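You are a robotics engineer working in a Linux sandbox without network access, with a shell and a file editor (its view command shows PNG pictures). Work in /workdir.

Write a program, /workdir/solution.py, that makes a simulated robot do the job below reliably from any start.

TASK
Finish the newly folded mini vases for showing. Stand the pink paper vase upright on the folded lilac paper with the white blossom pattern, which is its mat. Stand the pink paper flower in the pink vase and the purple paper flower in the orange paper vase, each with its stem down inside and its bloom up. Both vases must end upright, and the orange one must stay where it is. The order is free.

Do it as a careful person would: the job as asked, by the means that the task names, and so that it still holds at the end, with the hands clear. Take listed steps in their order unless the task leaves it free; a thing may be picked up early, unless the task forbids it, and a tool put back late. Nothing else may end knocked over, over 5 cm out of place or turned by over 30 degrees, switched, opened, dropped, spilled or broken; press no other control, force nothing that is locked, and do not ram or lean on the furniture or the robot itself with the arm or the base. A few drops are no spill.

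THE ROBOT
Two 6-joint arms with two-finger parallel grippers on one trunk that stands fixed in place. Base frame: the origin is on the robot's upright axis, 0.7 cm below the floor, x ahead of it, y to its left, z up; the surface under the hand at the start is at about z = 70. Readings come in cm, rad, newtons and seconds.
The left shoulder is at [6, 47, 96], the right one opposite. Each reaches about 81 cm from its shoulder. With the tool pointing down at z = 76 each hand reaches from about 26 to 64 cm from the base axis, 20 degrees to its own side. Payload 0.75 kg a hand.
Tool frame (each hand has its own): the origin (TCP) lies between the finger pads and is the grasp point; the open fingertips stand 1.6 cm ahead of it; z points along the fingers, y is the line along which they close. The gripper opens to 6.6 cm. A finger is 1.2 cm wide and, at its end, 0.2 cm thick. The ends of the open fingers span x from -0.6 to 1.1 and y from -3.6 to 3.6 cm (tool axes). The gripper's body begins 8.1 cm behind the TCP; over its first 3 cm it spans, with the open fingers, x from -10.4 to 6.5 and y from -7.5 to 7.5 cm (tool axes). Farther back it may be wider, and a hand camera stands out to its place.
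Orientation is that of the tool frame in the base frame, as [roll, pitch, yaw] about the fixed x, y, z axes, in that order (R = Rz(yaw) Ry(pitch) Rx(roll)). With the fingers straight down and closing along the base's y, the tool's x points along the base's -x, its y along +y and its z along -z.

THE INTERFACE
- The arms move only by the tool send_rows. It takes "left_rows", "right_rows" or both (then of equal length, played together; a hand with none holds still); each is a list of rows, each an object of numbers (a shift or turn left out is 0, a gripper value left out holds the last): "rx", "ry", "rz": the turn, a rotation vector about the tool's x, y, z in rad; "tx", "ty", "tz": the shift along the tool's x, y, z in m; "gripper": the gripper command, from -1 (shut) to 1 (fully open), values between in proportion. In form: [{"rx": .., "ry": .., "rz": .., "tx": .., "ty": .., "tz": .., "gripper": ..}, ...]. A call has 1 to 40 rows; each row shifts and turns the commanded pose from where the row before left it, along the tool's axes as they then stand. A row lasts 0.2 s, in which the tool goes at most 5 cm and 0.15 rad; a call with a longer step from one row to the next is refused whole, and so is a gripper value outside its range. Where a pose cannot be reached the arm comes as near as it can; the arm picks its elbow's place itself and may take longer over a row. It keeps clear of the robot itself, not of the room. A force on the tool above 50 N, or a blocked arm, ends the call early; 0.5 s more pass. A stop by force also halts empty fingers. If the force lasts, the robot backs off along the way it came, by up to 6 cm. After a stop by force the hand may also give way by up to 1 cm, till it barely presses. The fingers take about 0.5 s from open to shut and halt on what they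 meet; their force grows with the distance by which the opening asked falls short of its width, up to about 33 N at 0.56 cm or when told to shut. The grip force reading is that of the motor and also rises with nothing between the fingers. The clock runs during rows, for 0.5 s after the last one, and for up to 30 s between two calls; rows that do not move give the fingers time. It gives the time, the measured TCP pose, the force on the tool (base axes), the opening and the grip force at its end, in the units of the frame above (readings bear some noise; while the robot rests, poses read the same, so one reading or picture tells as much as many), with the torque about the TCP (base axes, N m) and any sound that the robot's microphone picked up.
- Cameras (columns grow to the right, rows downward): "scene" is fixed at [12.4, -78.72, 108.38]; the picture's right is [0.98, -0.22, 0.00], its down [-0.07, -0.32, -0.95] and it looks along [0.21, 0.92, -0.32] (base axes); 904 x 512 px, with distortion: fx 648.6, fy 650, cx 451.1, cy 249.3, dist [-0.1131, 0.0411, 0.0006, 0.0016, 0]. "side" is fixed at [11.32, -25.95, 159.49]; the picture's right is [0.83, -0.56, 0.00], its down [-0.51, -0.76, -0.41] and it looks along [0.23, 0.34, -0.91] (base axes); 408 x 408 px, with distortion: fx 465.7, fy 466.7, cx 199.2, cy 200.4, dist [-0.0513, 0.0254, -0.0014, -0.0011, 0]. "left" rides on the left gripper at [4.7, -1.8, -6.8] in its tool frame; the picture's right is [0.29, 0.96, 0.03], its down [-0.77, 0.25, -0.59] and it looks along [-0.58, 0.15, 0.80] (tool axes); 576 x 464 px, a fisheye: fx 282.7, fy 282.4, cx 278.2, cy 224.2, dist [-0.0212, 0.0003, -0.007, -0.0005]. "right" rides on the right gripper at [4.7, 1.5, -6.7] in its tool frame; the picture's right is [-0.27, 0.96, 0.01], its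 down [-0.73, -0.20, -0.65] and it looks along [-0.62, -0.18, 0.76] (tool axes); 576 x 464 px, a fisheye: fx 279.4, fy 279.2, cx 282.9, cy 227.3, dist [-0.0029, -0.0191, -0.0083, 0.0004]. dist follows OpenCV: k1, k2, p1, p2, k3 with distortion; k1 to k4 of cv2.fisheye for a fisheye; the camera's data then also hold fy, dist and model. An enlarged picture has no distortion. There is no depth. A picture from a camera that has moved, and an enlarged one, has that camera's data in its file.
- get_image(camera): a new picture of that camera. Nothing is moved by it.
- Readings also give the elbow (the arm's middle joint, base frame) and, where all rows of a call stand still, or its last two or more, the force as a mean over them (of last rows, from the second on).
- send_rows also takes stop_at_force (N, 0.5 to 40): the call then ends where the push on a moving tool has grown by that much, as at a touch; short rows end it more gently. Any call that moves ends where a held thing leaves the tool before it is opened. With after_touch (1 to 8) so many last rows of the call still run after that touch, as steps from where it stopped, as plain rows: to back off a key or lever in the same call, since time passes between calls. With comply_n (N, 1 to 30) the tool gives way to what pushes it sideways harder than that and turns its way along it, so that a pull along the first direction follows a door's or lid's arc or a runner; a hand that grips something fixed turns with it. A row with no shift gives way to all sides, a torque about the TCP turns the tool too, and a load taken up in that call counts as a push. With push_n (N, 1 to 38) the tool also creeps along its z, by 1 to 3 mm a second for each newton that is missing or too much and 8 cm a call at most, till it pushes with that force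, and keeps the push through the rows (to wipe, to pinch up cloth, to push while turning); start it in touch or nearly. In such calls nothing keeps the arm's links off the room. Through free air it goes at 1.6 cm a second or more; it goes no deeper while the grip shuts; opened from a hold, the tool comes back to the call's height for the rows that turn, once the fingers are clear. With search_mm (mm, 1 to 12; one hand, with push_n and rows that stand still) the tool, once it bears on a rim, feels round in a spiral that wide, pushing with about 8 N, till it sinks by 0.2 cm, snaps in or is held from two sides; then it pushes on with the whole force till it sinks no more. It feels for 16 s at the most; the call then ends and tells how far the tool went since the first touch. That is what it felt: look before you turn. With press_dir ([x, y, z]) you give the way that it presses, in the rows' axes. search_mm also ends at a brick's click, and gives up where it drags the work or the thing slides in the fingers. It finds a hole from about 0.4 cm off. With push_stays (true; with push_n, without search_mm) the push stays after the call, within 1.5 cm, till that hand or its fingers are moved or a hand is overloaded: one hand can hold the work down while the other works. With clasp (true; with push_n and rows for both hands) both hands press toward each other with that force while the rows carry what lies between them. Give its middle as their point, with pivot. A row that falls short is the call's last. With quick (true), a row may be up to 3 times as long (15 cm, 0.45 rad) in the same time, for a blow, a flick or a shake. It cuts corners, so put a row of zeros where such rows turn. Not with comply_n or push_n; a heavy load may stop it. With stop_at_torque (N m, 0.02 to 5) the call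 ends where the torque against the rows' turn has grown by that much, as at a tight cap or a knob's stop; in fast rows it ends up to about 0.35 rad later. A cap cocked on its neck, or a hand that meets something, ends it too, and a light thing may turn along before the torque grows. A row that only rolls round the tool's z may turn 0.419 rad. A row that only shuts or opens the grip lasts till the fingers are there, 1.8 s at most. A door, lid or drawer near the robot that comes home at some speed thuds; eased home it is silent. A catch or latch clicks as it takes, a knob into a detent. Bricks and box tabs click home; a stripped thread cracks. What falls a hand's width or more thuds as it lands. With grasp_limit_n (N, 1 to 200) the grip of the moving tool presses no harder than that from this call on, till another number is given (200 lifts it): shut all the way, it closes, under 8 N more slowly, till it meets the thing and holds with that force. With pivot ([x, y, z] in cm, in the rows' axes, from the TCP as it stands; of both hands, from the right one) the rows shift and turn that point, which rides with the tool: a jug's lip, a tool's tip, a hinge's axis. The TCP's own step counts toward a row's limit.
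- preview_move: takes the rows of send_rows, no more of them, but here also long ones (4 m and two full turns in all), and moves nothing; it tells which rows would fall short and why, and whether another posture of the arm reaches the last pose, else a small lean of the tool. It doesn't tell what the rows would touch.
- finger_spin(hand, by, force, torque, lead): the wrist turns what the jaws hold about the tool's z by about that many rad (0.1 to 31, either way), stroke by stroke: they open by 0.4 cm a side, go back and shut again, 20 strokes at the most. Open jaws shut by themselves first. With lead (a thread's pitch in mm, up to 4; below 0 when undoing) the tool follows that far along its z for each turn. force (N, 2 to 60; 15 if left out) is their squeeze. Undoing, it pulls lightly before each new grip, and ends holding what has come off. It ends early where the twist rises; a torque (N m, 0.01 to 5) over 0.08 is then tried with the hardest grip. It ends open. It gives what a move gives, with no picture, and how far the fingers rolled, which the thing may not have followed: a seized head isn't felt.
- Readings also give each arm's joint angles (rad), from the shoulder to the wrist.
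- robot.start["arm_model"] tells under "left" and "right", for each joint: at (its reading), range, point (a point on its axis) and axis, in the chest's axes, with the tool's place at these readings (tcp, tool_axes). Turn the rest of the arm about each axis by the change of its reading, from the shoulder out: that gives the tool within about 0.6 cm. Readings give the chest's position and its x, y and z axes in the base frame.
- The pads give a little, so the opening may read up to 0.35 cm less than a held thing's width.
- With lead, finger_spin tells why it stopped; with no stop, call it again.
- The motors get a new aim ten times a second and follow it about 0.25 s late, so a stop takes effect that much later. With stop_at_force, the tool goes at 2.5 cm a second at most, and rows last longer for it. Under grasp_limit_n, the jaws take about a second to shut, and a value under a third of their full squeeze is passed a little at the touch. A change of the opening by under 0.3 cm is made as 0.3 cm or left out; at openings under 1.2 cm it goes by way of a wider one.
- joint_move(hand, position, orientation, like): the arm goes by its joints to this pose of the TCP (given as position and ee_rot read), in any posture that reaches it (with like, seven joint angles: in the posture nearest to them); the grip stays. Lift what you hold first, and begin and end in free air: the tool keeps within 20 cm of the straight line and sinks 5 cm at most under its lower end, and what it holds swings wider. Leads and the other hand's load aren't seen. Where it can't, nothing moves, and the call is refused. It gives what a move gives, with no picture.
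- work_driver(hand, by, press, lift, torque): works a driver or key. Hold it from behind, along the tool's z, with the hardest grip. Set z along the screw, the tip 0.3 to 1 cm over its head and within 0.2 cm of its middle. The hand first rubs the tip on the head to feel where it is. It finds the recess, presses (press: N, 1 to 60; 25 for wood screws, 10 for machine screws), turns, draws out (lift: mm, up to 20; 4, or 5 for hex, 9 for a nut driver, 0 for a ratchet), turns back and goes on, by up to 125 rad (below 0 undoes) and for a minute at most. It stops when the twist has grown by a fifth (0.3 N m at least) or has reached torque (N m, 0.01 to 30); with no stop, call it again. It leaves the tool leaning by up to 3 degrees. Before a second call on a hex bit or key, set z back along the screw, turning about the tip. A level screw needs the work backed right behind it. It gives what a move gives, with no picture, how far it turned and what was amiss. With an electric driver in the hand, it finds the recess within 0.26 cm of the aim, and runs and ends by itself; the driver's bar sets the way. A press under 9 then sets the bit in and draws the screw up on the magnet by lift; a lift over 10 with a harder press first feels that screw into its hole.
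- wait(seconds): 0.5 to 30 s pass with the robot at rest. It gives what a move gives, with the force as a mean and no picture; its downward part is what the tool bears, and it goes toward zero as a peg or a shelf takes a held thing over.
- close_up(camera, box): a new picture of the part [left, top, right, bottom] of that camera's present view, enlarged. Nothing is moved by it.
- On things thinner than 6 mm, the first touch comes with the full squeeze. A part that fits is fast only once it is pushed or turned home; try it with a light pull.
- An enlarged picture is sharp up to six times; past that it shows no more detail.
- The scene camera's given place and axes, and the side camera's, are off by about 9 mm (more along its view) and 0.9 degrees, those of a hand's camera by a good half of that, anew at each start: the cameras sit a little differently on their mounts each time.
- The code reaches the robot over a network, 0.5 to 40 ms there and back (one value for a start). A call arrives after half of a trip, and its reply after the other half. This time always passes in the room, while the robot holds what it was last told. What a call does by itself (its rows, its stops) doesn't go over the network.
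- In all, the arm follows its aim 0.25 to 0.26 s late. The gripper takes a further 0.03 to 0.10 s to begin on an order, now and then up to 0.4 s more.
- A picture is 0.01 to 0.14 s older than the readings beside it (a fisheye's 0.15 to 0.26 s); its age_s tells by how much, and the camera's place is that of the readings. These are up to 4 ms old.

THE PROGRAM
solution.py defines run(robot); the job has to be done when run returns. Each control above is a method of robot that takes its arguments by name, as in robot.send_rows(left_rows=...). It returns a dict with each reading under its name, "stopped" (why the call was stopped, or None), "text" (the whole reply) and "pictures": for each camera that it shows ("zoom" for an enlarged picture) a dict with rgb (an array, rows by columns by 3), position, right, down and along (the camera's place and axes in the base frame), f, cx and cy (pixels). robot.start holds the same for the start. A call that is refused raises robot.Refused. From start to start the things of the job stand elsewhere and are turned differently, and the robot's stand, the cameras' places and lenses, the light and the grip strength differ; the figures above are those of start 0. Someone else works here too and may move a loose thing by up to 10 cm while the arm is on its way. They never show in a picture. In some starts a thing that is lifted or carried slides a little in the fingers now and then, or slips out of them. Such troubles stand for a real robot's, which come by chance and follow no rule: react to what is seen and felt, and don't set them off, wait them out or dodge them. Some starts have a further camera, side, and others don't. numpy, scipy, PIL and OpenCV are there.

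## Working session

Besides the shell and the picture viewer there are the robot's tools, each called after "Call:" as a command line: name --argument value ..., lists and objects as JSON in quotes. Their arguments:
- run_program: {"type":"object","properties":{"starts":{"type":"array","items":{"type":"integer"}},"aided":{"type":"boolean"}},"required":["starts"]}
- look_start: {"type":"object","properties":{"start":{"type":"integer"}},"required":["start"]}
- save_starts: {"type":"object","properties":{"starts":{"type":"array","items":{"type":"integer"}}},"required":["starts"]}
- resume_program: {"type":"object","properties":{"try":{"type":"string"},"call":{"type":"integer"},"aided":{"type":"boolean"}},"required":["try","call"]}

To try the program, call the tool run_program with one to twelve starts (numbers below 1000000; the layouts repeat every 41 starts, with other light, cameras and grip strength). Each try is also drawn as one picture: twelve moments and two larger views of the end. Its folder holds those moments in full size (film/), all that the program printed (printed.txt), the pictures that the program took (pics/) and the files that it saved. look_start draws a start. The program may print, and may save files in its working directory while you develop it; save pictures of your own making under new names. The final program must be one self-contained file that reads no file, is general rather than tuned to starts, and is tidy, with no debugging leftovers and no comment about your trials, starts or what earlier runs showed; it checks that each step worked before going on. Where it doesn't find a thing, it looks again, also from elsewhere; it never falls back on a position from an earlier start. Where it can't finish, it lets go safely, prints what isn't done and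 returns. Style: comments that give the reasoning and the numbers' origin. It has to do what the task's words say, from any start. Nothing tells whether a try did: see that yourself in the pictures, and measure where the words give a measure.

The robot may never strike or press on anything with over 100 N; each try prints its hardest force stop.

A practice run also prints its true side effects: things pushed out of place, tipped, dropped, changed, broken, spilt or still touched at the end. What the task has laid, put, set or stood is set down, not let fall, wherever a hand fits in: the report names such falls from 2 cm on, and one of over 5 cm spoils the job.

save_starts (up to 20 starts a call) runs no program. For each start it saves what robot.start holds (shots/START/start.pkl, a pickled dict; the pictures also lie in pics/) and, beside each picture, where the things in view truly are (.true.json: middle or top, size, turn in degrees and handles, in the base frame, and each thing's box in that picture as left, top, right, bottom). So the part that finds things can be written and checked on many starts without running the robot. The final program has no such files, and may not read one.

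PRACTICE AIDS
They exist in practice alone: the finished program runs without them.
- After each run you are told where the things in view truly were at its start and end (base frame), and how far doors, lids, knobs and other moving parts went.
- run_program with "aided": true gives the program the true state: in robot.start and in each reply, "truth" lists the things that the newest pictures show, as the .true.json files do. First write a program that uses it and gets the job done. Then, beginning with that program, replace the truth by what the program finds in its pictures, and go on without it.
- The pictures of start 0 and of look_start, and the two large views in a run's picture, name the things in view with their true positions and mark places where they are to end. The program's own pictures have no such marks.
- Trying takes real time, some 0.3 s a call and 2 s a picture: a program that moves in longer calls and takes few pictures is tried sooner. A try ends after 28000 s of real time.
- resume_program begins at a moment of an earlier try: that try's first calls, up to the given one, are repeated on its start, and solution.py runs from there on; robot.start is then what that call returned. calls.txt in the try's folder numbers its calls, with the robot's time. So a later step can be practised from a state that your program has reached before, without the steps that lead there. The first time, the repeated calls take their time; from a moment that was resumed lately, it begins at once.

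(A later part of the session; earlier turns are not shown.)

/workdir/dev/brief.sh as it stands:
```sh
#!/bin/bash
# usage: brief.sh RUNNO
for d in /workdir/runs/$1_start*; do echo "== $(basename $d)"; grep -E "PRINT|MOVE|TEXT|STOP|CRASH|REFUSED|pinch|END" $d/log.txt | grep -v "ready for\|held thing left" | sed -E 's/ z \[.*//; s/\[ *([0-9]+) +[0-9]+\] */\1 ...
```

Call:
run_program --starts '[1,4,5,6,7,8,9,10,11,12,13,14]' --aided true

```text
start 1: the program ran to its end; ended at 313 s after 370 calls; force stops 0; side effects: none; picture: runs/032_start1/film.png
truly, at the start (base frame, cm): pink paper vase middle [32.7, -16.8, 74.6], turned -111.0 degrees; lilac blossom paper middle [55.5, -4.1, 72.1], its own corners [[59.3, 3.0, 72.0], [58.6, -11.5, 72.0], [58.6, -11.5, 72.0], [59.3, 3.0, 72.0]], 51% lying open; purple paper flower middle [32.8, 14.3, 72.5], turned -105.0 degrees; orange paper vase top [51.7, 11.2, 72.2], turned 7.0 degrees; pink paper flower middle [38.5, -29.8, 72.5], turned 81.0 degrees; pink paper vase top [32.7, -16.8, 72.2], turned -111.0 degrees; orange paper vase middle [51.7, 11.2, 74.6], turned 7.0 degrees; cotton swab middle [58.5, 8.0, 76.3], turned -22.0 degrees; cotton swab middle [58.0, 9.2, 75.9], turned -138.0 degrees; cotton swab middle [58.2, 8.3, 75.9], turned -47.0 degrees; cotton swab middle [58.2, 9.0, 75.9], turned -20.0 degrees; cotton swab middle [58.4, 8.4, 75.9], turned -91.0 degrees; cotton swab middle [58.8, 8.7, 75.9], turned -104.0 degrees; cotton swab middle [58.9, 8.0, 75.8], turned -130.0 degrees; cotton swab middle [59.0, 8.5, 75.8], turned -59.0 degrees; cotton swab middle [59.1, 8.7, 75.5], turned -90.0 degrees
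truly, at the end (base frame, cm): pink paper vase middle [55.2, -4.3, 74.7], turned -18.0 degrees; lilac blossom paper middle [56.1, -4.1, 72.0], its own corners [[59.9, 3.0, 72.0], [59.4, -11.5, 72.0], [59.4, -11.5, 72.0], [59.9, 3.0, 72.1]], 51% lying open; purple paper flower middle [51.6, 11.3, 77.1], turned 96.0 degrees; orange paper vase top [51.7, 11.2, 72.2], turned 7.0 degrees; pink paper flower middle [55.8, -4.6, 77.2], turned -16.0 degrees; pink paper vase top [55.1, -4.3, 72.3], turned -18.0 degrees; wooden plaque middle [43.4, -43.5, 72.2], turned -33.0 degrees; red origami paper middle [52.2, 40.6, 72.0], its own corners [[44.8, 47.7, 72.0], [45.1, 33.2, 72.3], [59.6, 33.5, 72.0], [59.3, 48.0, 72.3]], 100% lying open
truly, parts that move: ink pad lid turns from 0 (shut) to 120 (open) degrees: -0 at the start, -0 to -0 on the way, -0 at the end
Both vases are ready for showing.

start 4: the program ran to its end; ended at 723 s after 909 calls; force stops 0; side effects: none; picture: runs/032_start4/film.png
truly, at the start (base frame, cm): pink paper vase middle [31.0, -14.5, 73.8], turned -122.0 degrees; lilac blossom paper middle [37.9, -34.6, 71.1], its own corners [[45.2, -31.8, 71.0], [35.5, -42.1, 71.0], [35.5, -42.1, 71.0], [45.2, -31.7, 71.0]], 51% lying open; purple paper flower middle [30.4, -2.6, 71.6], turned 98.0 degrees; orange paper vase top [44.1, 3.6, 71.2], turned -128.0 degrees; pink paper flower middle [26.5, -27.0, 71.6], turned 113.0 degrees; pink paper vase top [31.0, -14.5, 71.2], turned -122.0 degrees; orange paper vase middle [44.1, 3.6, 73.8], turned -128.0 degrees; red paper cube figure middle [39.8, -51.8, 72.1], turned -134.0 degrees; yellow paper cube figure middle [35.9, -56.5, 72.3], turned -4.0 degrees; red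 pencil middle [54.9, -57.9, 71.6], turned -140.0 degrees; glue stick cap middle [46.8, -70.3, 78.2], turned -100.0 degrees; orange pencil middle [55.6, -59.3, 71.6], turned -140.0 degrees; cotton swab middle [57.6, -16.2, 74.4], turned -164.0 degrees; cotton swab middle [57.7, -16.5, 74.4], turned -46.0 degrees; cotton swab middle [58.3, -16.2, 74.4], turned -51.0 degrees; blue pencil middle [57.1, -60.1, 71.6], turned -140.0 degrees
truly, at the end (base frame, cm): pink paper vase middle [37.6, -34.5, 73.9], turned -135.0 degrees; lilac blossom paper middle [37.9, -34.6, 71.1], its own corners [[45.2, -31.8, 71.0], [35.5, -42.1, 71.0], [35.5, -42.1, 71.0], [45.2, -31.8, 71.1]], 51% lying open; purple paper flower middle [44.0, 3.9, 76.5], turned 68.0 degrees; orange paper vase top [44.1, 3.6, 71.2], turned -128.0 degrees; pink paper flower middle [26.0, -26.1, 71.6], turned 109.0 degrees; pink paper vase top [37.6, -34.4, 71.3], turned -135.0 degrees; yellow paper cube figure middle [35.9, -56.5, 72.3], turned -4.0 degrees; red paper cube figure middle [39.8, -51.8, 72.1], turned -134.0 degrees; bone folder middle [19.5, -53.8, 71.3], turned 4.0 degrees; eraser middle [16.4, -60.5, 71.5], turned -86.0 degrees; glue stick cap middle [46.8, -70.3, 78.2], turned -100.0 degrees; black felt pen cap middle [20.2, -68.0, 71.6], turned -127.0 degrees; black felt pen middle [24.0, -70.9, 71.6], turned -127.0 degrees; glue stick middle [46.8, -70.3, 74.7], turned -100.0 degrees; pink felt pen cap middle [17.6, -71.9, 71.6], turned -120.0 degrees; pink felt pen middle [21.7, -74.2, 71.6], turned -120.0 degrees
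Setback: no hand can take the pink vase to its place.
Setback: the pink flower does not come up with the hand.
Setback: no hand can take the pink vase to its place.
Setback: the right arm did not get where it was sent.
Setback: no hand can take the pink vase to its place.
Setback: the right arm did not get where it was sent.
Setback: no hand can take the pink vase to its place.
Setback: the right arm did not get where it was sent.
Setback: no hand can take the pink vase to its place.
Setback: the right arm did not get where it was sent.
Setback: the right arm did not get where it was sent.
Setback: no hand can take the pink vase to its place.
Setback: the right arm did not get where it was sent.
Setback: the purple flower does not come up with the hand.
Not done: the pink flower is not seen standing in the pink vase.

start 5: the program ran to its end; ended at 300 s after 338 calls; force stops 0; side effects: none; picture: runs/032_start5/film.png
truly, at the start (base frame, cm): pink paper vase middle [34.6, -16.1, 71.9], turned 86.0 degrees; lilac blossom paper middle [53.3, -6.6, 69.6], its own corners [[57.2, 0.0, 69.5], [56.2, -13.8, 69.5], [56.1, -13.8, 69.5], [57.1, 0.0, 69.5]], 51% lying open; purple paper flower middle [34.2, 12.3, 70.0], turned -153.0 degrees; orange paper vase top [56.9, 12.0, 69.6], turned 93.0 degrees; pink paper flower middle [58.0, -16.0, 70.0], turned -173.0 degrees; pink paper vase top [34.6, -16.1, 69.6], turned 86.0 degrees; bone folder middle [45.1, -29.8, 69.7], turned 34.0 degrees; eraser middle [49.7, -36.2, 70.0], turned -101.0 degrees; wooden plaque middle [45.4, -47.6, 69.7], turned -71.0 degrees; yellow paper cube figure middle [63.7, -23.4, 70.7], turned -44.0 degrees; black felt pen cap middle [60.5, -43.0, 70.0],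 turned -88.0 degrees; pink felt pen cap middle [60.8, -47.5, 70.0], turned -81.0 degrees; black felt pen middle [65.2, -42.8, 70.0], turned -88.0 degrees; red paper cube figure middle [67.5, -18.5, 70.5], turned -105.0 degrees; pink felt pen middle [65.5, -46.8, 70.0], turned -81.0 degrees; wooden plaque middle [37.6, -55.2, 69.7], turned -77.0 degrees
truly, at the end (base frame, cm): pink paper vase middle [53.3, -7.5, 72.0], turned 27.0 degrees; lilac blossom paper middle [53.4, -7.7, 69.6], its own corners [[57.3, -1.1, 69.5], [56.2, -14.9, 69.5], [56.2, -14.9, 69.6], [57.3, -1.1, 69.6]], 53% lying open; purple paper flower middle [56.8, 12.0, 74.2], turned 78.0 degrees; orange paper vase top [56.9, 12.0, 69.6], turned 93.0 degrees; pink paper flower middle [53.4, -7.9, 74.3], turned -58.0 degrees; pink paper vase top [53.3, -7.5, 69.7], turned 27.0 degrees; bone folder middle [45.1, -29.8, 69.7], turned 34.0 degrees; red origami paper middle [51.3, 36.1, 69.5], its own corners [[44.4, 43.0, 69.5], [44.3, 29.2, 69.8], [58.2, 29.2, 69.5], [58.2, 43.0, 69.8]], 100% lying open
truly, parts that move: ink pad lid turns from 0 (shut) to 120 (open) degrees: -0 at the start, -0 to -0 on the way, -0 at the end
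Both vases are ready for showing.

start 6: the program ran to its end; ended at 597 s after 685 calls; force stops 0; side effects: blossom sheet was pushed out of place; picture: runs/032_start6/film.png
truly, at the start (base frame, cm): pink paper vase middle [31.0, -7.3, 79.6], turned -156.0 degrees; lilac blossom paper middle [65.4, -11.3, 76.8], its own corners [[68.7, -3.4, 76.6], [69.5, -18.8, 76.6], [69.5, -18.8, 76.7], [68.7, -3.4, 76.7]], 51% lying open; purple paper flower middle [43.9, 10.4, 77.2], turned 44.0 degrees; orange paper vase top [54.6, -1.8, 76.8], turned 149.0 degrees; pink paper flower middle [46.2, -22.1, 77.2], turned 56.0 degrees; pink paper vase top [31.0, -7.3, 76.8], turned -156.0 degrees; orange paper vase middle [54.6, -1.8, 79.6], turned 149.0 degrees; cotton swab middle [64.0, 4.6, 80.7], turned -102.0 degrees; cotton swab middle [64.4, 5.4, 80.7], turned 11.0 degrees; cotton swab middle [64.3, 4.6, 80.7], turned 16.0 degrees; cotton swab middle [64.9, 5.6, 80.7], turned -5.0 degrees; cotton swab middle [64.7, 4.0, 80.7], turned -11.0 degrees; cotton swab middle [64.9, 4.2, 80.7], turned -55.0 degrees; cotton swab middle [65.0, 4.7, 80.7], turned -68.0 degrees; cotton swab middle [65.2, 3.9, 81.1], turned 14.0 degrees; cotton swab middle [65.3, 4.6, 80.6], turned -23.0 degrees
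truly, at the end (base frame, cm): pink paper vase middle [68.4, -18.7, 79.9], turned 77.0 degrees; lilac blossom paper middle [68.8, -15.9, 76.8], its own corners [[72.1, -8.0, 76.6], [72.9, -23.5, 76.6], [72.8, -23.4, 76.7], [72.0, -8.0, 76.8]], 52% lying open; purple paper flower middle [54.4, -1.6, 82.4], turned 57.0 degrees; orange paper vase top [54.6, -1.8, 76.8], turned 149.0 degrees; pink paper flower middle [67.3, -18.4, 82.6], turned 150.0 degrees; pink paper vase top [68.8, -18.9, 77.1], turned 77.0 degrees; bone folder middle [57.1, -40.9, 76.9], turned -5.0 degrees; red origami paper middle [57.1, 35.6, 76.7], its own corners [[48.5, 42.3, 76.6], [50.4, 27.0, 77.0], [65.7, 28.9, 76.6], [63.8, 44.2, 77.0]], 100% lying open
Setback: the pink vase is not seen in the right hand.
Setback: the pink vase is not seen in the right hand.
Setback: the pink vase is not seen in the right hand.
Setback: the pink vase is not seen in the right hand.
Setback: the pink flower is no longer where it was.
Both vases are ready for showing.

start 7: the program ran to its end; ended at 730 s after 823 calls; force stops 0; side effects: none; picture: runs/032_start7/film.png
truly, at the start (base frame, cm): pink paper vase middle [29.7, -0.2, 73.5], turned -42.0 degrees; lilac blossom paper middle [53.9, -3.6, 71.1], its own corners [[58.2, 3.1, 70.9], [56.5, -11.2, 70.9], [56.5, -11.2, 71.0], [58.2, 3.1, 71.0]], 51% lying open; purple paper flower middle [40.9, 11.1, 71.4], turned 69.0 degrees; orange paper vase top [35.1, 15.7, 71.1], turned 46.0 degrees; pink paper flower middle [32.2, -18.4, 71.4], turned -162.0 degrees; pink paper vase top [29.7, -0.2, 71.1], turned -42.0 degrees; orange paper vase middle [35.1, 15.7, 73.5], turned 46.0 degrees; cotton swab middle [58.6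, 7.9, 74.9], turned -47.0 degrees; cotton swab middle [58.5, 8.3, 74.5], turned -72.0 degrees; cotton swab middle [59.1, 8.4, 74.5], turned -129.0 degrees; cotton swab middle [59.4, 8.6, 74.5], turned -76.0 degrees; cotton swab middle [58.9, 7.8, 74.4], turned -156.0 degrees; cotton swab middle [59.2, 8.1, 74.4], turned -84.0 degrees; cotton swab middle [59.1, 7.7, 74.5], turned -103.0 degrees; cotton swab middle [59.5, 8.3, 74.5], turned -144.0 degrees; cotton swab middle [59.7, 8.2, 74.5], turned -100.0 degrees
truly, at the end (base frame, cm): pink paper vase middle [53.6, -3.7, 73.6], turned -116.0 degrees; lilac blossom paper middle [53.9, -3.6, 71.0], its own corners [[58.1, 3.1, 70.9], [56.5, -11.1, 70.9], [56.5, -11.1, 71.0], [58.1, 3.1, 71.0]], 51% lying open; purple paper flower middle [34.9, 16.0, 75.6], turned 136.0 degrees; orange paper vase top [35.2, 15.7, 71.1], turned 46.0 degrees; pink paper flower middle [54.2, -3.6, 75.7], turned 12.0 degrees; pink paper vase top [53.5, -3.6, 71.2], turned -116.0 degrees; orange paper vase middle [35.2, 15.7, 73.5], turned 46.0 degrees; red origami paper middle [53.7, 40.6, 71.0], its own corners [[46.9, 48.1, 70.9], [46.3, 33.8, 71.2], [60.6, 33.1, 70.9], [61.2, 47.4, 71.2]], 100% lying open; wooden plaque middle [38.9, -46.4, 71.1], turned -125.0 degrees; bone folder middle [48.4, -36.1, 71.2], turned -12.0 degrees
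truly, parts that move: ink pad lid turns from 0 (shut) to 120 (open) degrees: -0 at the start, -0 to -0 on the way, -0 at the end
Setback: the pink flower does not come up with the hand.
Setback: the pink flower does not come up with the hand.
Setback: the purple flower is no longer where it was.
Both vases are ready for showing.

start 8: the program ran to its end; ended at 255 s after 379 calls; force stops 0; side effects: none; picture: runs/032_start8/film.png
truly, at the start (base frame, cm): pink paper vase middle [43.7, -32.0, 79.8], turned 176.0 degrees; lilac blossom paper middle [68.7, -37.3, 77.2], its own corners [[71.8, -29.3, 77.1], [73.1, -44.6, 77.1], [73.1, -44.6, 77.1], [71.7, -29.3, 77.1]], 51% lying open; purple paper flower middle [35.5, -11.7, 77.6], turned -176.0 degrees; orange paper vase top [45.1, -3.5, 77.3], turned -133.0 degrees; pink paper flower middle [56.2, -51.8, 77.6], turned -108.0 degrees; pink paper vase top [43.7, -32.0, 77.3], turned 176.0 degrees; orange paper vase middle [45.1, -3.5, 79.8], turned -133.0 degrees; red origami paper middle [58.9, 9.2, 77.1], its own corners [[50.1, 15.6, 77.1], [52.5, 0.4, 77.4], [67.7, 2.8, 77.1], [65.3, 18.0, 77.4]], 100% lying open; cotton swab middle [68.8, -11.1, 81.1], turned -90.0 degrees; cotton swab middle [69.0, -10.3, 81.2], turned 24.0 degrees; cotton swab middle [69.1, -11.0, 81.1], turned 29.0 degrees; cotton swab middle [69.6, -11.5, 81.2], turned 2.0 degrees; cotton swab middle [69.7, -11.3, 81.2], turned -42.0 degrees; cotton swab middle [70.1, -11.5, 81.6], turned 27.0 degrees
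truly, at the end (base frame, cm): pink paper vase middle [68.4, -37.0, 79.9], turned 91.0 degrees; lilac blossom paper middle [68.7, -37.3, 77.2], its own corners [[71.7, -29.3, 77.1], [73.1, -44.7, 77.1], [73.1, -44.7, 77.1], [71.7, -29.3, 77.1]], 51% lying open; purple paper flower middle [35.5, -11.7, 77.6], turned -176.0 degrees; orange paper vase top [45.1, -3.5, 77.3], turned -133.0 degrees; pink paper flower middle [68.9, -36.4, 81.9], turned 45.0 degrees; pink paper vase top [68.3, -37.0, 77.4], turned 91.0 degrees; orange paper vase middle [45.1, -3.5, 79.8], turned -133.0 degrees; red origami paper middle [58.9, 9.2, 77.1], its own corners [[50.1, 15.6, 77.1], [52.5, 0.4, 77.4], [67.7, 2.8, 77.1], [65.3, 18.0, 77.4]], 100% lying open; cotton swab middle [68.8, -11.1, 81.1], turned -90.0 degrees; cotton swab middle [69.0, -10.3, 81.2], turned 24.0 degrees; cotton swab middle [69.1, -11.0, 81.1], turned 29.0 degrees; cotton swab middle [69.4, -10.0, 81.2], turned 8.0 degrees; cotton swab middle [69.6, -11.5, 81.2], turned 2.0 degrees; cotton swab middle [70.1, -11.5, 81.6], turned 27.0 degrees
truly, parts that move: ink pad lid turns from 0 (shut) to 120 (open) degrees: -0 at the start, -0 to -0 on the way, -0 at the end
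Setback: no clear way for the right arm.
Setback: no clear way for the right arm.
Setback: no clear way for the right arm.
Setback: no clear way for the right arm.
Setback: no clear way for the right arm.
Setback: no clear way for the right arm.
Setback: no clear way for the right arm.
Not done: the purple flower is not seen standing in the orange vase.

start 9: the program ran to its end; ended at 886 s after 1009 calls; force stops 0; side effects: none; picture: runs/032_start9/film.png
truly, at the start (base frame, cm): pink paper vase middle [40.2, -11.2, 72.2], turned -164.0 degrees; lilac blossom paper middle [50.4, -7.4, 69.8], its own corners [[53.8, -0.5, 69.7], [53.8, -14.4, 69.7], [53.7, -14.4, 69.7], [53.7, -0.5, 69.7]], 51% lying open; purple paper flower middle [23.0, 15.1, 70.2], turned -33.0 degrees; orange paper vase top [49.9, 16.3, 69.9], turned -43.0 degrees; pink paper flower middle [36.2, -23.5, 70.2], turned 37.0 degrees; pink paper vase top [40.2, -11.2, 69.9], turned -164.0 degrees; bone folder middle [42.9, -38.4, 70.0], turned -9.0 degrees; orange paper vase middle [49.9, 16.3, 72.2], turned -43.0 degrees; yellow paper cube figure middle [62.5, -24.0, 70.9], turned -38.0 degrees; eraser middle [53.0, -43.1, 70.2], turned -105.0 degrees; cotton swab middle [57.5, 7.5, 73.8], turned -57.0 degrees; red paper cube figure middle [65.3, -17.2, 70.9], turned -47.0 degrees; cotton swab middle [57.4, 7.9, 73.4], turned -82.0 degrees; cotton swab middle [57.7, 8.7, 73.4], turned -173.0 degrees; cotton swab middle [57.6, 7.8, 73.4], turned -125.0 degrees; cotton swab middle [57.6, 7.6, 73.5], turned -9.0 degrees
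truly, at the end (base frame, cm): pink paper vase middle [49.8, -7.3, 72.3], turned -61.0 degrees; lilac blossom paper middle [50.2, -7.4, 69.8], its own corners [[53.7, -0.6, 69.7], [53.3, -14.5, 69.7], [53.3, -14.5, 69.8], [53.7, -0.6, 69.8]], 52% lying open; purple paper flower middle [50.1, 16.3, 74.6], turned 8.0 degrees; orange paper vase top [49.9, 16.3, 69.9], turned -43.0 degrees; pink paper flower middle [49.8, -7.8, 74.7], turned -63.0 degrees; pink paper vase top [49.8, -7.3, 70.0], turned -61.0 degrees; red origami paper middle [45.3, 35.2, 69.7], its own corners [[37.8, 41.7, 69.7], [38.8, 27.8, 70.0], [52.7, 28.8, 69.7], [51.7, 42.6, 70.0]], 100% lying open; bone folder middle [42.9, -38.4, 70.0], turned -9.0 degrees; wooden plaque middle [39.6, -47.5, 69.9], turned -57.0 degrees; orange paper vase middle [49.9, 16.3, 72.2], turned -43.0 degrees
Setback: the pink flower does not come up with the hand.
Setback: the pink flower does not come up with the hand.
Setback: the pink flower does not come up with the hand.
Setback: the pink flower does not come up with the hand.
Both vases are ready for showing.

start 10: the program ran to its end; ended at 351 s after 403 calls; force stops 0; side effects: none; picture: runs/032_start10/film.png
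truly, at the start (base frame, cm): pink paper vase middle [30.4, -31.7, 82.9], turned -108.0 degrees; lilac blossom paper middle [70.4, -24.6, 80.2], its own corners [[75.1, -17.1, 80.1], [73.4, -33.0, 80.1], [73.4, -33.0, 80.1], [75.1, -17.1, 80.1]], 51% lying open; purple paper flower middle [34.4, -11.3, 80.6], turned -56.0 degrees; orange paper vase top [51.4, 0.0, 80.3], turned 83.0 degrees; pink paper flower middle [46.9, -44.5, 80.6], turned 20.0 degrees; pink paper vase top [30.4, -31.7, 80.3], turned -108.0 degrees; green origami paper middle [72.6, 46.6, 80.1], its own corners [[66.3, 56.0, 80.5], [63.2, 40.3, 80.1], [78.9, 37.2, 80.4], [82.0, 53.0, 80.1]], 100% lying open; red origami paper middle [69.8, 24.9, 80.1], its own corners [[62.0, 33.2, 80.1], [61.5, 17.2, 80.4], [77.5, 16.6, 80.1], [78.0, 32.6, 80.4]], 100% lying open
truly, at the end (base frame, cm): pink paper vase middle [69.4, -24.3, 83.0], turned 54.0 degrees; lilac blossom paper middle [70.1, -23.4, 80.2], its own corners [[74.8, -15.8, 80.1], [73.0, -31.8, 80.1], [73.0, -31.8, 80.1], [74.8, -15.8, 80.2]], 52% lying open; purple paper flower middle [51.3, 0.2, 85.6], turned 96.0 degrees; orange paper vase top [51.4, 0.0, 80.3], turned 83.0 degrees; pink paper flower middle [69.5, -24.2, 85.7], turned 35.0 degrees; pink paper vase top [69.4, -24.3, 80.4], turned 54.0 degrees
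Setback: the pink flower is no longer where it was.
Both vases are ready for showing.

start 11: the program ran to its end; ended at 2301 s after 2528 calls; force stops 0; side effects: purple flower broken; picture: runs/032_start11/film.png
truly, at the start (base frame, cm): pink paper vase middle [39.5, 15.7, 82.2], turned 21.0 degrees; lilac blossom paper middle [67.5, 15.7, 79.6], its own corners [[70.7, 23.9, 79.5], [71.9, 8.0, 79.5], [71.9, 8.0, 79.5], [70.6, 23.9, 79.5]], 51% lying open; purple paper flower middle [33.3, 31.4, 80.0], turned -48.0 degrees; orange paper vase top [63.4, 44.3, 79.7], turned -67.0 degrees; pink paper flower middle [47.6, 6.2, 80.0], turned 77.0 degrees; pink paper vase top [39.5, 15.7, 79.7], turned 21.0 degrees; bone folder middle [58.1, -16.3, 79.8], turned -61.0 degrees; orange paper vase middle [63.4, 44.3, 82.2], turned -67.0 degrees; cotton swab middle [67.7, 38.4, 83.7], turned -117.0 degrees; cotton swab middle [68.0, 38.3, 83.7], turned 1.0 degrees; cotton swab middle [68.3, 37.5, 83.8], turned -26.0 degrees; cotton swab middle [68.3, 39.0, 83.8], turned -4.0 degrees; cotton swab middle [68.5, 38.2, 83.8], turned -86.0 degrees; cotton swab middle [68.8, 37.3, 84.2], turned -1.0 degrees; cotton swab middle [68.5, 37.7, 83.8], turned -70.0 degrees; cotton swab middle [68.7, 37.5, 83.8], turned 46.0 degrees
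truly, at the end (base frame, cm): pink paper vase middle [67.1, 16.0, 82.4], turned 122.0 degrees; lilac blossom paper middle [67.6, 16.1, 79.6], its own corners [[70.8, 24.3, 79.5], [72.0, 8.4, 79.5], [72.0, 8.4, 79.6], [70.8, 24.3, 79.6]], 53% lying open; purple paper flower middle [63.1, 45.0, 84.3], turned 112.0 degrees; orange paper vase top [63.4, 44.3, 79.7], turned -67.0 degrees; pink paper flower middle [39.7, -11.1, 80.0], turned 71.0 degrees; pink paper vase top [67.0, 15.9, 79.8], turned 122.0 degrees
Setback: the pink flower does not come up with the hand.
Setback: the pink flower is no longer where it was.
Setback: the pink flower does not come up with the hand.
Setback: the pink flower does not come up with the hand.
Setback: the pink flower does not come up with the hand.
Setback: the pink flower does not come up with the hand.
Setback: the pink flower does not come up with the hand.
Setback: the purple flower does not come up with the hand.
Setback: the purple flower does not come up with the hand.
Setback: the purple flower does not come up with the hand.
Setback: the purple flower does not come up with the hand.
Setback: the purple flower does not come up with the hand.
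Setback: the purple flower does not come up with the hand.
Not done: the pink flower is not seen standing in the pink vase; the purple flower is not seen standing in the orange vase.

start 12: the program ran to its end; ended at 438 s after 506 calls; force stops 0; side effects: none; picture: runs/032_start12/film.png
truly, at the start (base frame, cm): pink paper vase middle [28.2, -0.1, 74.9], turned -130.0 degrees; lilac blossom paper middle [54.4, -4.8, 72.5], its own corners [[58.4, 2.2, 72.3], [57.4, -12.3, 72.3], [57.4, -12.3, 72.4], [58.4, 2.2, 72.4]], 51% lying open; purple paper flower middle [25.8, 16.2, 72.8], turned -175.0 degrees; orange paper vase top [52.2, 22.0, 72.5], turned -162.0 degrees; pink paper flower middle [46.6, -14.7, 72.8], turned 86.0 degrees; pink paper vase top [28.2, -0.1, 72.5], turned -130.0 degrees; orange paper vase middle [52.2, 22.0, 74.9], turned -162.0 degrees; cotton swab middle [58.4, 15.3, 76.6], turned -47.0 degrees; cotton swab middle [58.4, 16.7, 76.2], turned -164.0 degrees; cotton swab middle [58.2, 15.8, 76.2], turned -72.0 degrees; cotton swab middle [58.5, 16.4, 76.2], turned -45.0 degrees; cotton swab middle [58.5, 15.7, 76.2], turned -116.0 degrees; cotton swab middle [58.5, 15.5, 76.3], turned 0.0 degrees; cotton swab middle [58.8, 16.1, 76.3], turned -132.0 degrees; cotton swab middle [59.0, 15.9, 76.2], turned -129.0 degrees; cotton swab middle [59.2, 16.7, 76.2], turned -50.0 degrees
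truly, at the end (base frame, cm): pink paper vase middle [54.3, -4.9, 75.0], turned 162.0 degrees; lilac blossom paper middle [54.4, -4.6, 72.4], its own corners [[58.4, 2.4, 72.3], [57.4, -12.1, 72.3], [57.4, -12.1, 72.4], [58.4, 2.4, 72.4]], 52% lying open; purple paper flower middle [52.6, 21.8, 76.9], turned -28.0 degrees; orange paper vase top [52.3, 22.0, 72.5], turned -162.0 degrees; pink paper flower middle [54.7, -5.4, 77.1], turned -31.0 degrees; pink paper vase top [54.2, -4.9, 72.6], turned 162.0 degrees; bone folder middle [43.9, -30.4, 72.6], turned -27.0 degrees; wooden plaque middle [37.9, -45.7, 72.5], turned -88.0 degrees; orange paper vase middle [52.3, 22.0, 74.9], turned -162.0 degrees; red origami paper middle [52.1, 40.2, 72.4], its own corners [[44.8, 47.5, 72.3], [44.8, 32.9, 72.7], [59.4, 32.9, 72.3], [59.4, 47.5, 72.7]], 100% lying open
Setback: the purple flower cannot be stood in the orange vase as they are.
Setback: the purple flower cannot be stood in the orange vase as they are.
Setback: the purple flower cannot be stood in the orange vase as they are.
Both vases are ready for showing.

start 13: the program ran to its end; ended at 325 s after 370 calls; force stops 0; side effects: none; picture: runs/032_start13/film.png
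truly, at the start (base frame, cm): pink paper vase middle [27.8, 3.4, 72.0], turned 57.0 degrees; lilac blossom paper middle [50.5, -19.9, 69.3], its own corners [[57.5, -16.6, 69.2], [48.8, -27.5, 69.2], [48.8, -27.5, 69.2], [57.5, -16.5, 69.2]], 51% lying open; purple paper flower middle [50.1, 1.4, 69.7], turned 179.0 degrees; orange paper vase top [50.4, 14.9, 69.4], turned 103.0 degrees; pink paper flower middle [34.3, -23.4, 69.7], turned -73.0 degrees; pink paper vase top [27.8, 3.4, 69.4], turned 57.0 degrees; orange paper vase middle [50.4, 14.9, 72.0], turned 103.0 degrees; cotton swab middle [57.7, -6.3, 73.1], turned -124.0 degrees; cotton swab middle [57.6, -6.8, 72.7], turned -180.0 degrees; cotton swab middle [57.6, -6.6, 72.6], turned 128.0 degrees; yellow paper flower middle [63.3, -11.9, 74.1], turned -177.0 degrees; cotton swab middle [58.4, -7.3, 72.7], turned -132.0 degrees; cotton swab middle [57.9, -7.0, 72.4], turned -167.0 degrees; cotton swab middle [58.0, -6.3, 72.7], turned 167.0 degrees; cotton swab middle [58.0, -6.1, 72.7], turned -149.0 degrees; cotton swab middle [58.4, -6.5, 72.7], turned 151.0 degrees
truly, at the end (base frame, cm): pink paper vase middle [50.4, -19.8, 72.1], turned 36.0 degrees; lilac blossom paper middle [50.5, -20.0, 69.3], its own corners [[57.5, -16.6, 69.2], [48.8, -27.5, 69.2], [48.8, -27.5, 69.3], [57.5, -16.6, 69.3]], 51% lying open; purple paper flower middle [50.5, 15.1, 74.6], turned 12.0 degrees; orange paper vase top [50.4, 14.9, 69.4], turned 103.0 degrees; pink paper flower middle [50.2, -20.3, 74.7], turned -112.0 degrees; pink paper vase top [50.4, -19.8, 69.5], turned 36.0 degrees; bone folder middle [32.7, -37.9, 69.5], turned -82.0 degrees; wooden plaque middle [15.0, -43.5, 69.4], turned -127.0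 degrees; eraser middle [30.2, -51.3, 69.7], turned -97.0 degrees
truly, parts that move: desk lamp head turns from 0 (shut) to 45 (open) degrees: -0 at the start, -0 to -0 on the way, -0 at the end; ink pad lid turns from 0 (shut) to 120 (open) degrees: -0 at the start, -0 to -0 on the way, -0 at the end
Both vases are ready for showing.

start 14: the program ran to its end; ended at 286 s after 334 calls; force stops 0; side effects: none; picture: runs/032_start14/film.png
truly, at the start (base frame, cm): pink paper vase middle [40.3, -1.9, 74.0], turned 40.0 degrees; lilac blossom paper middle [55.2, -8.9, 71.4], its own corners [[59.4, -2.3, 71.3], [57.8, -16.3, 71.3], [57.8, -16.3, 71.3], [59.4, -2.3, 71.3]], 51% lying open; purple paper flower middle [37.9, 20.7, 71.8], turned -109.0 degrees; orange paper vase top [47.4, 1.4, 71.5], turned 144.0 degrees; pink paper flower middle [26.5, -14.5, 71.8], turned 34.0 degrees; pink paper vase top [40.3, -1.9, 71.5], turned 40.0 degrees; orange paper vase middle [47.4, 1.4, 74.0], turned 144.0 degrees; bone folder middle [53.5, -38.4, 71.6], turned 7.0 degrees; wooden plaque middle [38.8, -44.7, 71.5], turned -140.0 degrees; cotton swab middle [60.9, 11.9, 75.1], turned -33.0 degrees; cotton swab middle [60.6, 13.0, 74.8], turned -150.0 degrees; cotton swab middle [60.6, 12.2, 74.8], turned -59.0 degrees; cotton swab middle [60.8, 12.8, 74.8], turned -31.0 degrees; cotton swab middle [60.9, 12.2, 74.8], turned -102.0 degrees; cotton swab middle [60.9, 12.0, 74.8], turned 14.0 degrees; cotton swab middle [61.1, 12.6, 74.8], turned -118.0 degrees
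truly, at the end (base frame, cm): pink paper vase middle [54.9, -8.7, 74.1], turned 54.0 degrees; lilac blossom paper middle [55.2, -8.9, 71.4], its own corners [[59.4, -2.3, 71.3], [57.8, -16.3, 71.3], [57.8, -16.3, 71.4], [59.4, -2.3, 71.4]], 51% lying open; purple paper flower middle [47.5, 0.8, 76.2], turned -106.0 degrees; orange paper vase top [47.4, 1.4, 71.5], turned 144.0 degrees; pink paper flower middle [55.6, -8.6, 76.3], turned -17.0 degrees; pink paper vase top [54.8, -8.6, 71.6], turned 54.0 degrees; wooden plaque middle [38.8, -44.7, 71.5], turned -140.0 degrees
Both vases are ready for showing.
```

```bash
cd /workdir; dev/brief.sh 032
```

```text
== 032_start1
25 pink vase right OnMat cost 0.5|63 p 4.29:0.1 3.99:1.1 d -0.06 low 0.85|121 pink flower right InVase cost 0.1|164 p 3.66:0.1 3.41:1.7 d -0.02 low 0.23|230 purple flower left InVase cost 1.8|261 p 5.30:0.8 5.08:2.7 d 0.00 low 0.15|302 p 3.70:0.1 3.41:1.2 d -0.06 low 0.40|370 END real 613 cpu 48|
== 032_start10
23 pink vase right OnMat cost 0.2|64 p 4.17:0.2 3.99:1.8 d 0.04 low 0.86|125 pink flower right InVase cost 3.9|156 Setback: the pink flower is no longer where it was.|177 pink flower right InVase cost 6.4|218 p 3.88:0.0 3.69:1.9 d 0.02 low 0.01|287 purple flower right InVase cost 1.8|338 p 3.59:0.0 3.37:1.5 d -0.00 low 0.20|403 END real 675 cpu 57|
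== 032_start11
28 pink vase left OnMat cost 0.3|70 p 4.18:0.0 3.89:1.0 d -0.08 low 0.93|129 pink flower left InVase cost 0.0|181 p 3.29:0.2 3.01:0.1 False d -0.06 low 0.30|232 p 3.26:0.1 2.97:0.0 False d -0.08 low 0.23|267 p 5.36:3.9 5.36:4.2 d 0.22 low 0.19|273 Setback: the pink flower does not come up with the hand.|294 pink flower left InVase cost 0.2|323 Setback: the pink flower is no longer where it was.|344 pink flower left InVase cost 0.4|395 p 3.69:0.1 3.39:1.1 d -0.08 low 0.20|456 p 3.29:0.1 3.01:0.2 False d -0.06 low 0.40|504 p 3.26:0.0 2.97:0.1 False d -0.08 low 0.20|508 Setback: the pink flower does not come up with the hand.|529 pink flower left InVase cost 1.1|582 p 3.58:0.1 3.29:1.4 d -0.08 low 0.39|644 p 3.22:0.1 2.90:5.6 d -0.10 low 0.67|703 p 3.29:0.1 3.01:0.0 False d -0.06 low 0.60|707 Setback: the pink flower does not come up with the hand.|728 pink flower left InVase cost 1.2|780 p 3.26:0.1 2.97:0.3 False d -0.08 low 0.18|834 p 3.26:0.1 2.97:0.3 False d -0.08 low 0.27|866 p 5.26:2.4 5.05:2.3 d 0.00 low 0.09|872 Setback: the pink flower does not come up with the hand.|893 pink flower left InVase cost 2.4|958 p 3.29:0.0 3.04:1.1 d -0.02 low 0.10|1006 p 3.72:0.0 3.51:2.3 d 0.00 low 0.18|1068 p 3.26:0.1 2.97:0.1 False d -0.08 low 0.59|1072 Setback: the pink flower does not come up with the hand.|1093 pink flower left InVase cost 3.3|1140 p 3.64:0.1 3.39:1.1 d -0.04 low 0.35|1191 p 3.32:0.0 3.07:3.7 d -0.03 low 0.47|1252 p 3.39:0.1 3.11:1.4 d -0.06 low 0.51|1258 Setback: the pink flower does not come up with the hand.|1279 purple flower left InVase cost 0.1|1329 p 3.54:0.0 3.29:1.7 d -0.04 low 0.18|1387 p 3.26:0.0 2.97:0.2 False d -0.08 low 0.50|1439 p 3.29:0.1 3.01:0.3 False d -0.06 low 0.45|1443 Setback: the purple flower does not come up with the hand.|1464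 purple flower left InVase cost 0.5|1515 p 3.43:0.1 3.18:1.1 d -0.03 low 0.39|1557 p 3.65:0.1 3.39:1.4 d -0.04 low 0.20|1609 p 3.26:0.1 2.97:0.5 False d -0.08 low 0.67|1613 Setback: the purple flower does not come up with the hand.|1634 purple flower left InVase cost 0.9|1685 p 3.29:0.0 3.05:1.0 d -0.02 low 0.57|1734 p 3.33:0.1 3.08:1.4 d -0.03 low 0.56|1787 p 3.26:0.0 2.93:0.1 False d -0.12 low 0.71|1791 Setback: the purple flower does not come up with the hand.|1812 purple flower left InVase cost 1.8|1868 p 3.29:0.0 3.05:0.4 False d -0.02 low 0.34|1918 p 3.29:0.0 3.01:0.5 False d -0.06 low 0.15|1949 p 5.33:3.6 5.19:3.7 d 0.08 low 0.05|1955 Setback: the purple flower does not come up with the hand.|1976 purple flower left InVase cost 2.2|2036 p 3.26:0.1 2.97:1.0 d -0.08 low 0.37|2094 p 3.22:0.1 3.01:0.1 False d 0.00 low 0.16|2146 p 3.29:0.0 3.01:0.2 False d -0.06 low 0.32|2150 Setback: the purple flower does not come up with the hand.|2171 purple flower left InVase cost 1.3|2227 p 3.29:0.0 3.01:0.5 False d -0.06 low 0.16|2274 p 3.40:0.0 3.15:1.6 d -0.02 low 0.03|2327 p 3.29:0.1 3.01:0.0 False d -0.06 low 0.18|2331 Setback: the purple flower does not come up with the hand.|2352 purple flower left InVase cost 1.9|2408 p 3.29:0.1 3.01:0.1 False d -0.06 low 0.24|2462 p 3.26:0.1 3.01:1.5 d -0.04 low 0.01|2528 Not done: the pink flower is not seen standing in the pink vase; the purple flower is not seen standing in the orange vase.|2528 END real 2702 cpu 279|
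== 032_start12
24 pink vase right OnMat cost 0.6|70 p 4.17:0.1 3.95:2.2 d 0.00 low 0.57|130 pink flower right InVase cost 1.2|181 p 3.47:0.2 3.21:1.0 d -0.02 low 0.38|247 purple flower left OnTable cost 4.3|293 p 3.43:0.0 3.17:2.3 d -0.02 low 0.29|334 purple flower left InVase cost 1.3|378 p 3.73:0.0 3.50:1.6 d 0.00 low 0.22|446 Setback: the purple flower cannot be stood in the orange vase as they are.|466 Setback: the purple flower cannot be stood in the orange vase as they are.|486 Setback: the purple flower cannot be stood in the orange vase as they are.|506 END real 807 cpu 72|
== 032_start13
26 pink vase right OnMat cost 0.1|54 p 4.57:0.1 4.30:1.0 d -0.06 low 0.55|110 pink flower right InVase cost 0.2|149 p 3.68:0.1 3.41:1.2 d -0.06 low 0.26|217 purple flower left InVase cost 1.1|270 p 3.29:0.0 2.99:0.1 False d -0.08 low 0.76|311 p 3.86:0.2 3.62:1.5 d -0.02 low 0.18|370 END real 604 cpu 51|
== 032_start14
26 pink vase right OnMat cost 0.8|73 p 4.28:0.1 4.03:1.2 d -0.04 low 0.71|129 pink flower right InVase cost 0.1|169 p 3.66:0.0 3.39:1.8 d -0.04 low 0.10|232 purple flower left InVase cost 0.1|271 p 3.84:0.0 3.58:1.3 d -0.04 low 0.03|334 END real 536 cpu 47|
== 032_start4
22 pink vase right OnMat cost 0.0|60 p 4.28:0.0 4.03:1.6 d -0.04 low 0.87|118 Setback: no hand can take the pink vase to its place.|138 pink flower right OnTable cost 3.1|197 p 3.23:0.1 2.96:0.6 False d -0.06 low 0.46|219 p 4.85:0.3 4.60:1.0 d -0.04 low 0.03|281 p 3.26:0.1 2.99:0.6 False d -0.06 low 0.36|285 Setback: the pink flower does not come up with the hand.|306 Setback: no hand can take the pink vase to its place.|326 pink flower right InVase cost 5.4|335 TEXT ["right hand out of reach, approached as far as the arm can: row 13 (row 13: the arm would meet the robot's body; short by 0.4 cm a|339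 Setback: the right arm did not get where it was sent.|360 Setback: no hand can take the pink vase to its place.|380 pink flower right InVase cost 6.7|389 TEXT ["right hand out of reach, approached as far as the arm can: row 12 (row 12: the arm would meet the robot's body; short by 0.9 cm a|390 TEXT ["right hand out of reach, approached as far as the arm can: row 1 (row 1: the arm would meet the robot's body; short by 0.4 cm and|391 Setback: the right arm did not get where it was sent.|412 Setback: no hand can take the pink vase to its place.|432 pink flower right InVase cost 8.1|441 TEXT ["right hand out of reach, approached as far as the arm can: row 12 (row 12: the arm would meet the robot's body; short by 0.3 cm a|446 Setback: the right arm did not get where it was sent.|467 Setback: no hand can take the pink vase to its place.|487 pink flower right InVase cost 9.6|496 TEXT ["right hand out of reach, approached as far as the arm can: row 9 (row 9: the arm would meet the robot's body; short by 0.4 cm and|502 Setback: the right arm did not get where it was sent.|523 pink flower right InVase cost 11.1|532 TEXT ["right hand out of reach, approached as far as the arm can: row 5 (row 5: the arm would meet the robot's body; short by 0.4 cm and|535 Setback: the right arm did not get where it was sent.|556 Setback: no hand can take the pink vase to its place.|576 pink flower right InVase cost 12.7|585 TEXT ["right hand out of reach, approached as far as the arm can: row 4 (row 4: the arm would meet the robot's body; short by 0.4 cm and|587 Setback: the right arm did not get where it was sent.|608 purple flower left InVase cost 0.3|635 p 5.23:0.8 5.01:2.0 d -0.01 low 0.28|681 p 3.62:0.1 3.37:1.0 d -0.04 low 0.43|729 p 3.45:0.0 3.20:1.6 d -0.03 low 0.63|735 Setback: the purple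 flower does not come up with the hand.|756 purple flower left InVase cost 0.6|785 p 5.25:0.7 5.00:1.4 d -0.04 low 0.24|841 p 3.43:0.2 3.18:1.5 d -0.04 low 0.37|909 Not done: the pink flower is not seen standing in the pink vase.|909 END real 1180 cpu 132|
== 032_start5
26 pink vase right OnMat cost 0.5|65 p 4.23:0.0 3.98:1.8 d -0.00 low 0.91|116 pink flower right InVase cost 0.3|163 p 3.67:0.0 3.39:1.4 d -0.04 low 0.09|228 purple flower left InVase cost 0.9|270 p 3.76:0.1 3.49:1.5 d -0.02 low 0.28|338 END real 738 cpu 45|
== 032_start6
24 pink vase right OnMat cost 0.8|73 p 4.14:0.0 3.87:2.4 d -0.09 low 0.83|102 Setback: the pink vase is not seen in the right hand.|126 Setback: the pink vase is not seen in the right hand.|150 Setback: the pink vase is not seen in the right hand.|160 Setback: the pink vase is not seen in the right hand.|192 pink vase right OnMat cost 1.1|233 p 4.14:0.1 3.89:1.2 d -0.06 low 0.93|291 pink vase right OnMat cost 5.3|331 p 4.27:0.1 4.02:1.0 d -0.06 low 1.28|385 pink flower right InVase cost 0.3|415 Setback: the pink flower is no longer where it was.|436 pink flower right InVase cost 0.8|487 p 3.67:0.0 3.44:1.8 d -0.04 low 0.41|570 purple flower left InVase cost 0.8|615 p 3.77:0.0 3.55:2.2 d -0.03 low 0.16|685 END real 1116 cpu 88|
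== 032_start7
24 pink vase right OnMat cost 0.7|56 p 4.45:0.1 4.17:1.4 d -0.05 low 0.49|112 pink flower right OnTable cost 3.4|155 p 3.40:0.2 3.16:2.5 d -0.00 low 0.28|205 p 3.33:0.0 3.04:1.0 d -0.06 low 0.45|258 p 3.20:0.0 2.93:0.3 False d -0.04 low 0.66|262 Setback: the pink flower does not come up with the hand.|283 pink flower right InVase cost 4.3|330 p 3.52:0.2 3.29:1.1 d -0.00 low 0.24|384 p 3.25:0.1 3.00:1.7 d -0.02 low 0.53|445 p 3.29:0.0 3.00:1.2 d -0.06 low 0.54|451 Setback: the pink flower does not come up with the hand.|472 pink flower right InVase cost 4.3|523 p 3.48:0.1 3.29:2.6 d 0.04 low 0.31|578 p 3.40:0.0 3.16:1.3 d -0.00 low 0.29|647 purple flower left InVase cost 4.6|663 Setback: the purple flower is no longer where it was.|684 purple flower left InVase cost 0.0|709 p 5.37:0.5 5.12:1.6 d -0.02 low 0.16|760 p 3.52:0.2 3.25:1.5 d -0.04 low 0.47|823 END real 1071 cpu 80|
== 032_start8
21 pink vase right OnMat cost 0.0|67 p 4.16:0.1 3.92:1.4 d -0.01 low 0.83|120 pink flower right InVase cost 2.4|165 p 3.80:0.1 3.52:1.6 d -0.05 low 0.13|239 purple flower right OnTable cost 4.8|239 Setback: no clear way for the right arm.|259 purple flower right OnTable cost 9.3|259 Setback: no clear way for the right arm.|279 purple flower right OnTable cost 13.8|279 Setback: no clear way for the right arm.|299 purple flower right OnTable cost 18.3|299 Setback: no clear way for the right arm.|319 purple flower right OnTable cost 22.8|319 Setback: no clear way for the right arm.|339 purple flower right OnTable cost 27.3|339 Setback: no clear way for the right arm.|359 purple flower right OnTable cost 31.8|359 Setback: no clear way for the right arm.|379 Not done: the purple flower is not seen standing in the orange vase.|379 END real 601 cpu 70|
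== 032_start9
27 pink vase right OnMat cost 0.1|79 p 4.01:0.0 3.81:2.6 d 0.04 low 0.79|151 pink flower right InVase cost 0.1|208 p 3.21:0.0 2.93:0.8 False d -0.04 low 0.72|243 p 3.90:0.0 3.64:1.6 d -0.01 low 0.05|298 p 3.19:0.1 2.88:0.3 False d -0.06 low 0.51|302 Setback: the pink flower does not come up with the hand.|324 pink flower right InVase cost 0.2|365 p 3.82:0.1 3.55:1.2 d -0.04 low 0.30|405 p 3.82:0.0 3.55:1.0 d -0.04 low 0.25|452 p 3.51:0.2 3.26:1.2 d -0.02 low 0.38|458 Setback: the pink flower does not come up with the hand.|480 pink flower right InVase cost 3.5|532 p 3.24:0.0 2.93:0.1 False d -0.06 low 0.54|556 p 5.04:0.1 4.73:1.3 d -0.07 low 0.07|598 p 3.67:0.1 3.42:2.0 d -0.01 low 0.18|604 Setback: the pink flower does not come up with the hand.|625 pink flower right InVase cost 0.7|675 p 3.39:0.1 3.11:1.0 d -0.03 low 0.31|716 p 3.64:0.0 3.36:1.0 d -0.04 low 0.39|771 p 3.24:0.0 2.93:0.4 False d -0.06 low 0.84|775 Setback: the pink flower does not come up with the hand.|796 pink flower right InVase cost 1.6|836 p 3.62:0.1 3.36:1.3 d -0.02 low 0.30|899 purple flower left InVase cost 0.2|945 p 3.55:0.1 3.31:1.3 d 0.01 low 0.21|1009 END real 1328 cpu 93|
```

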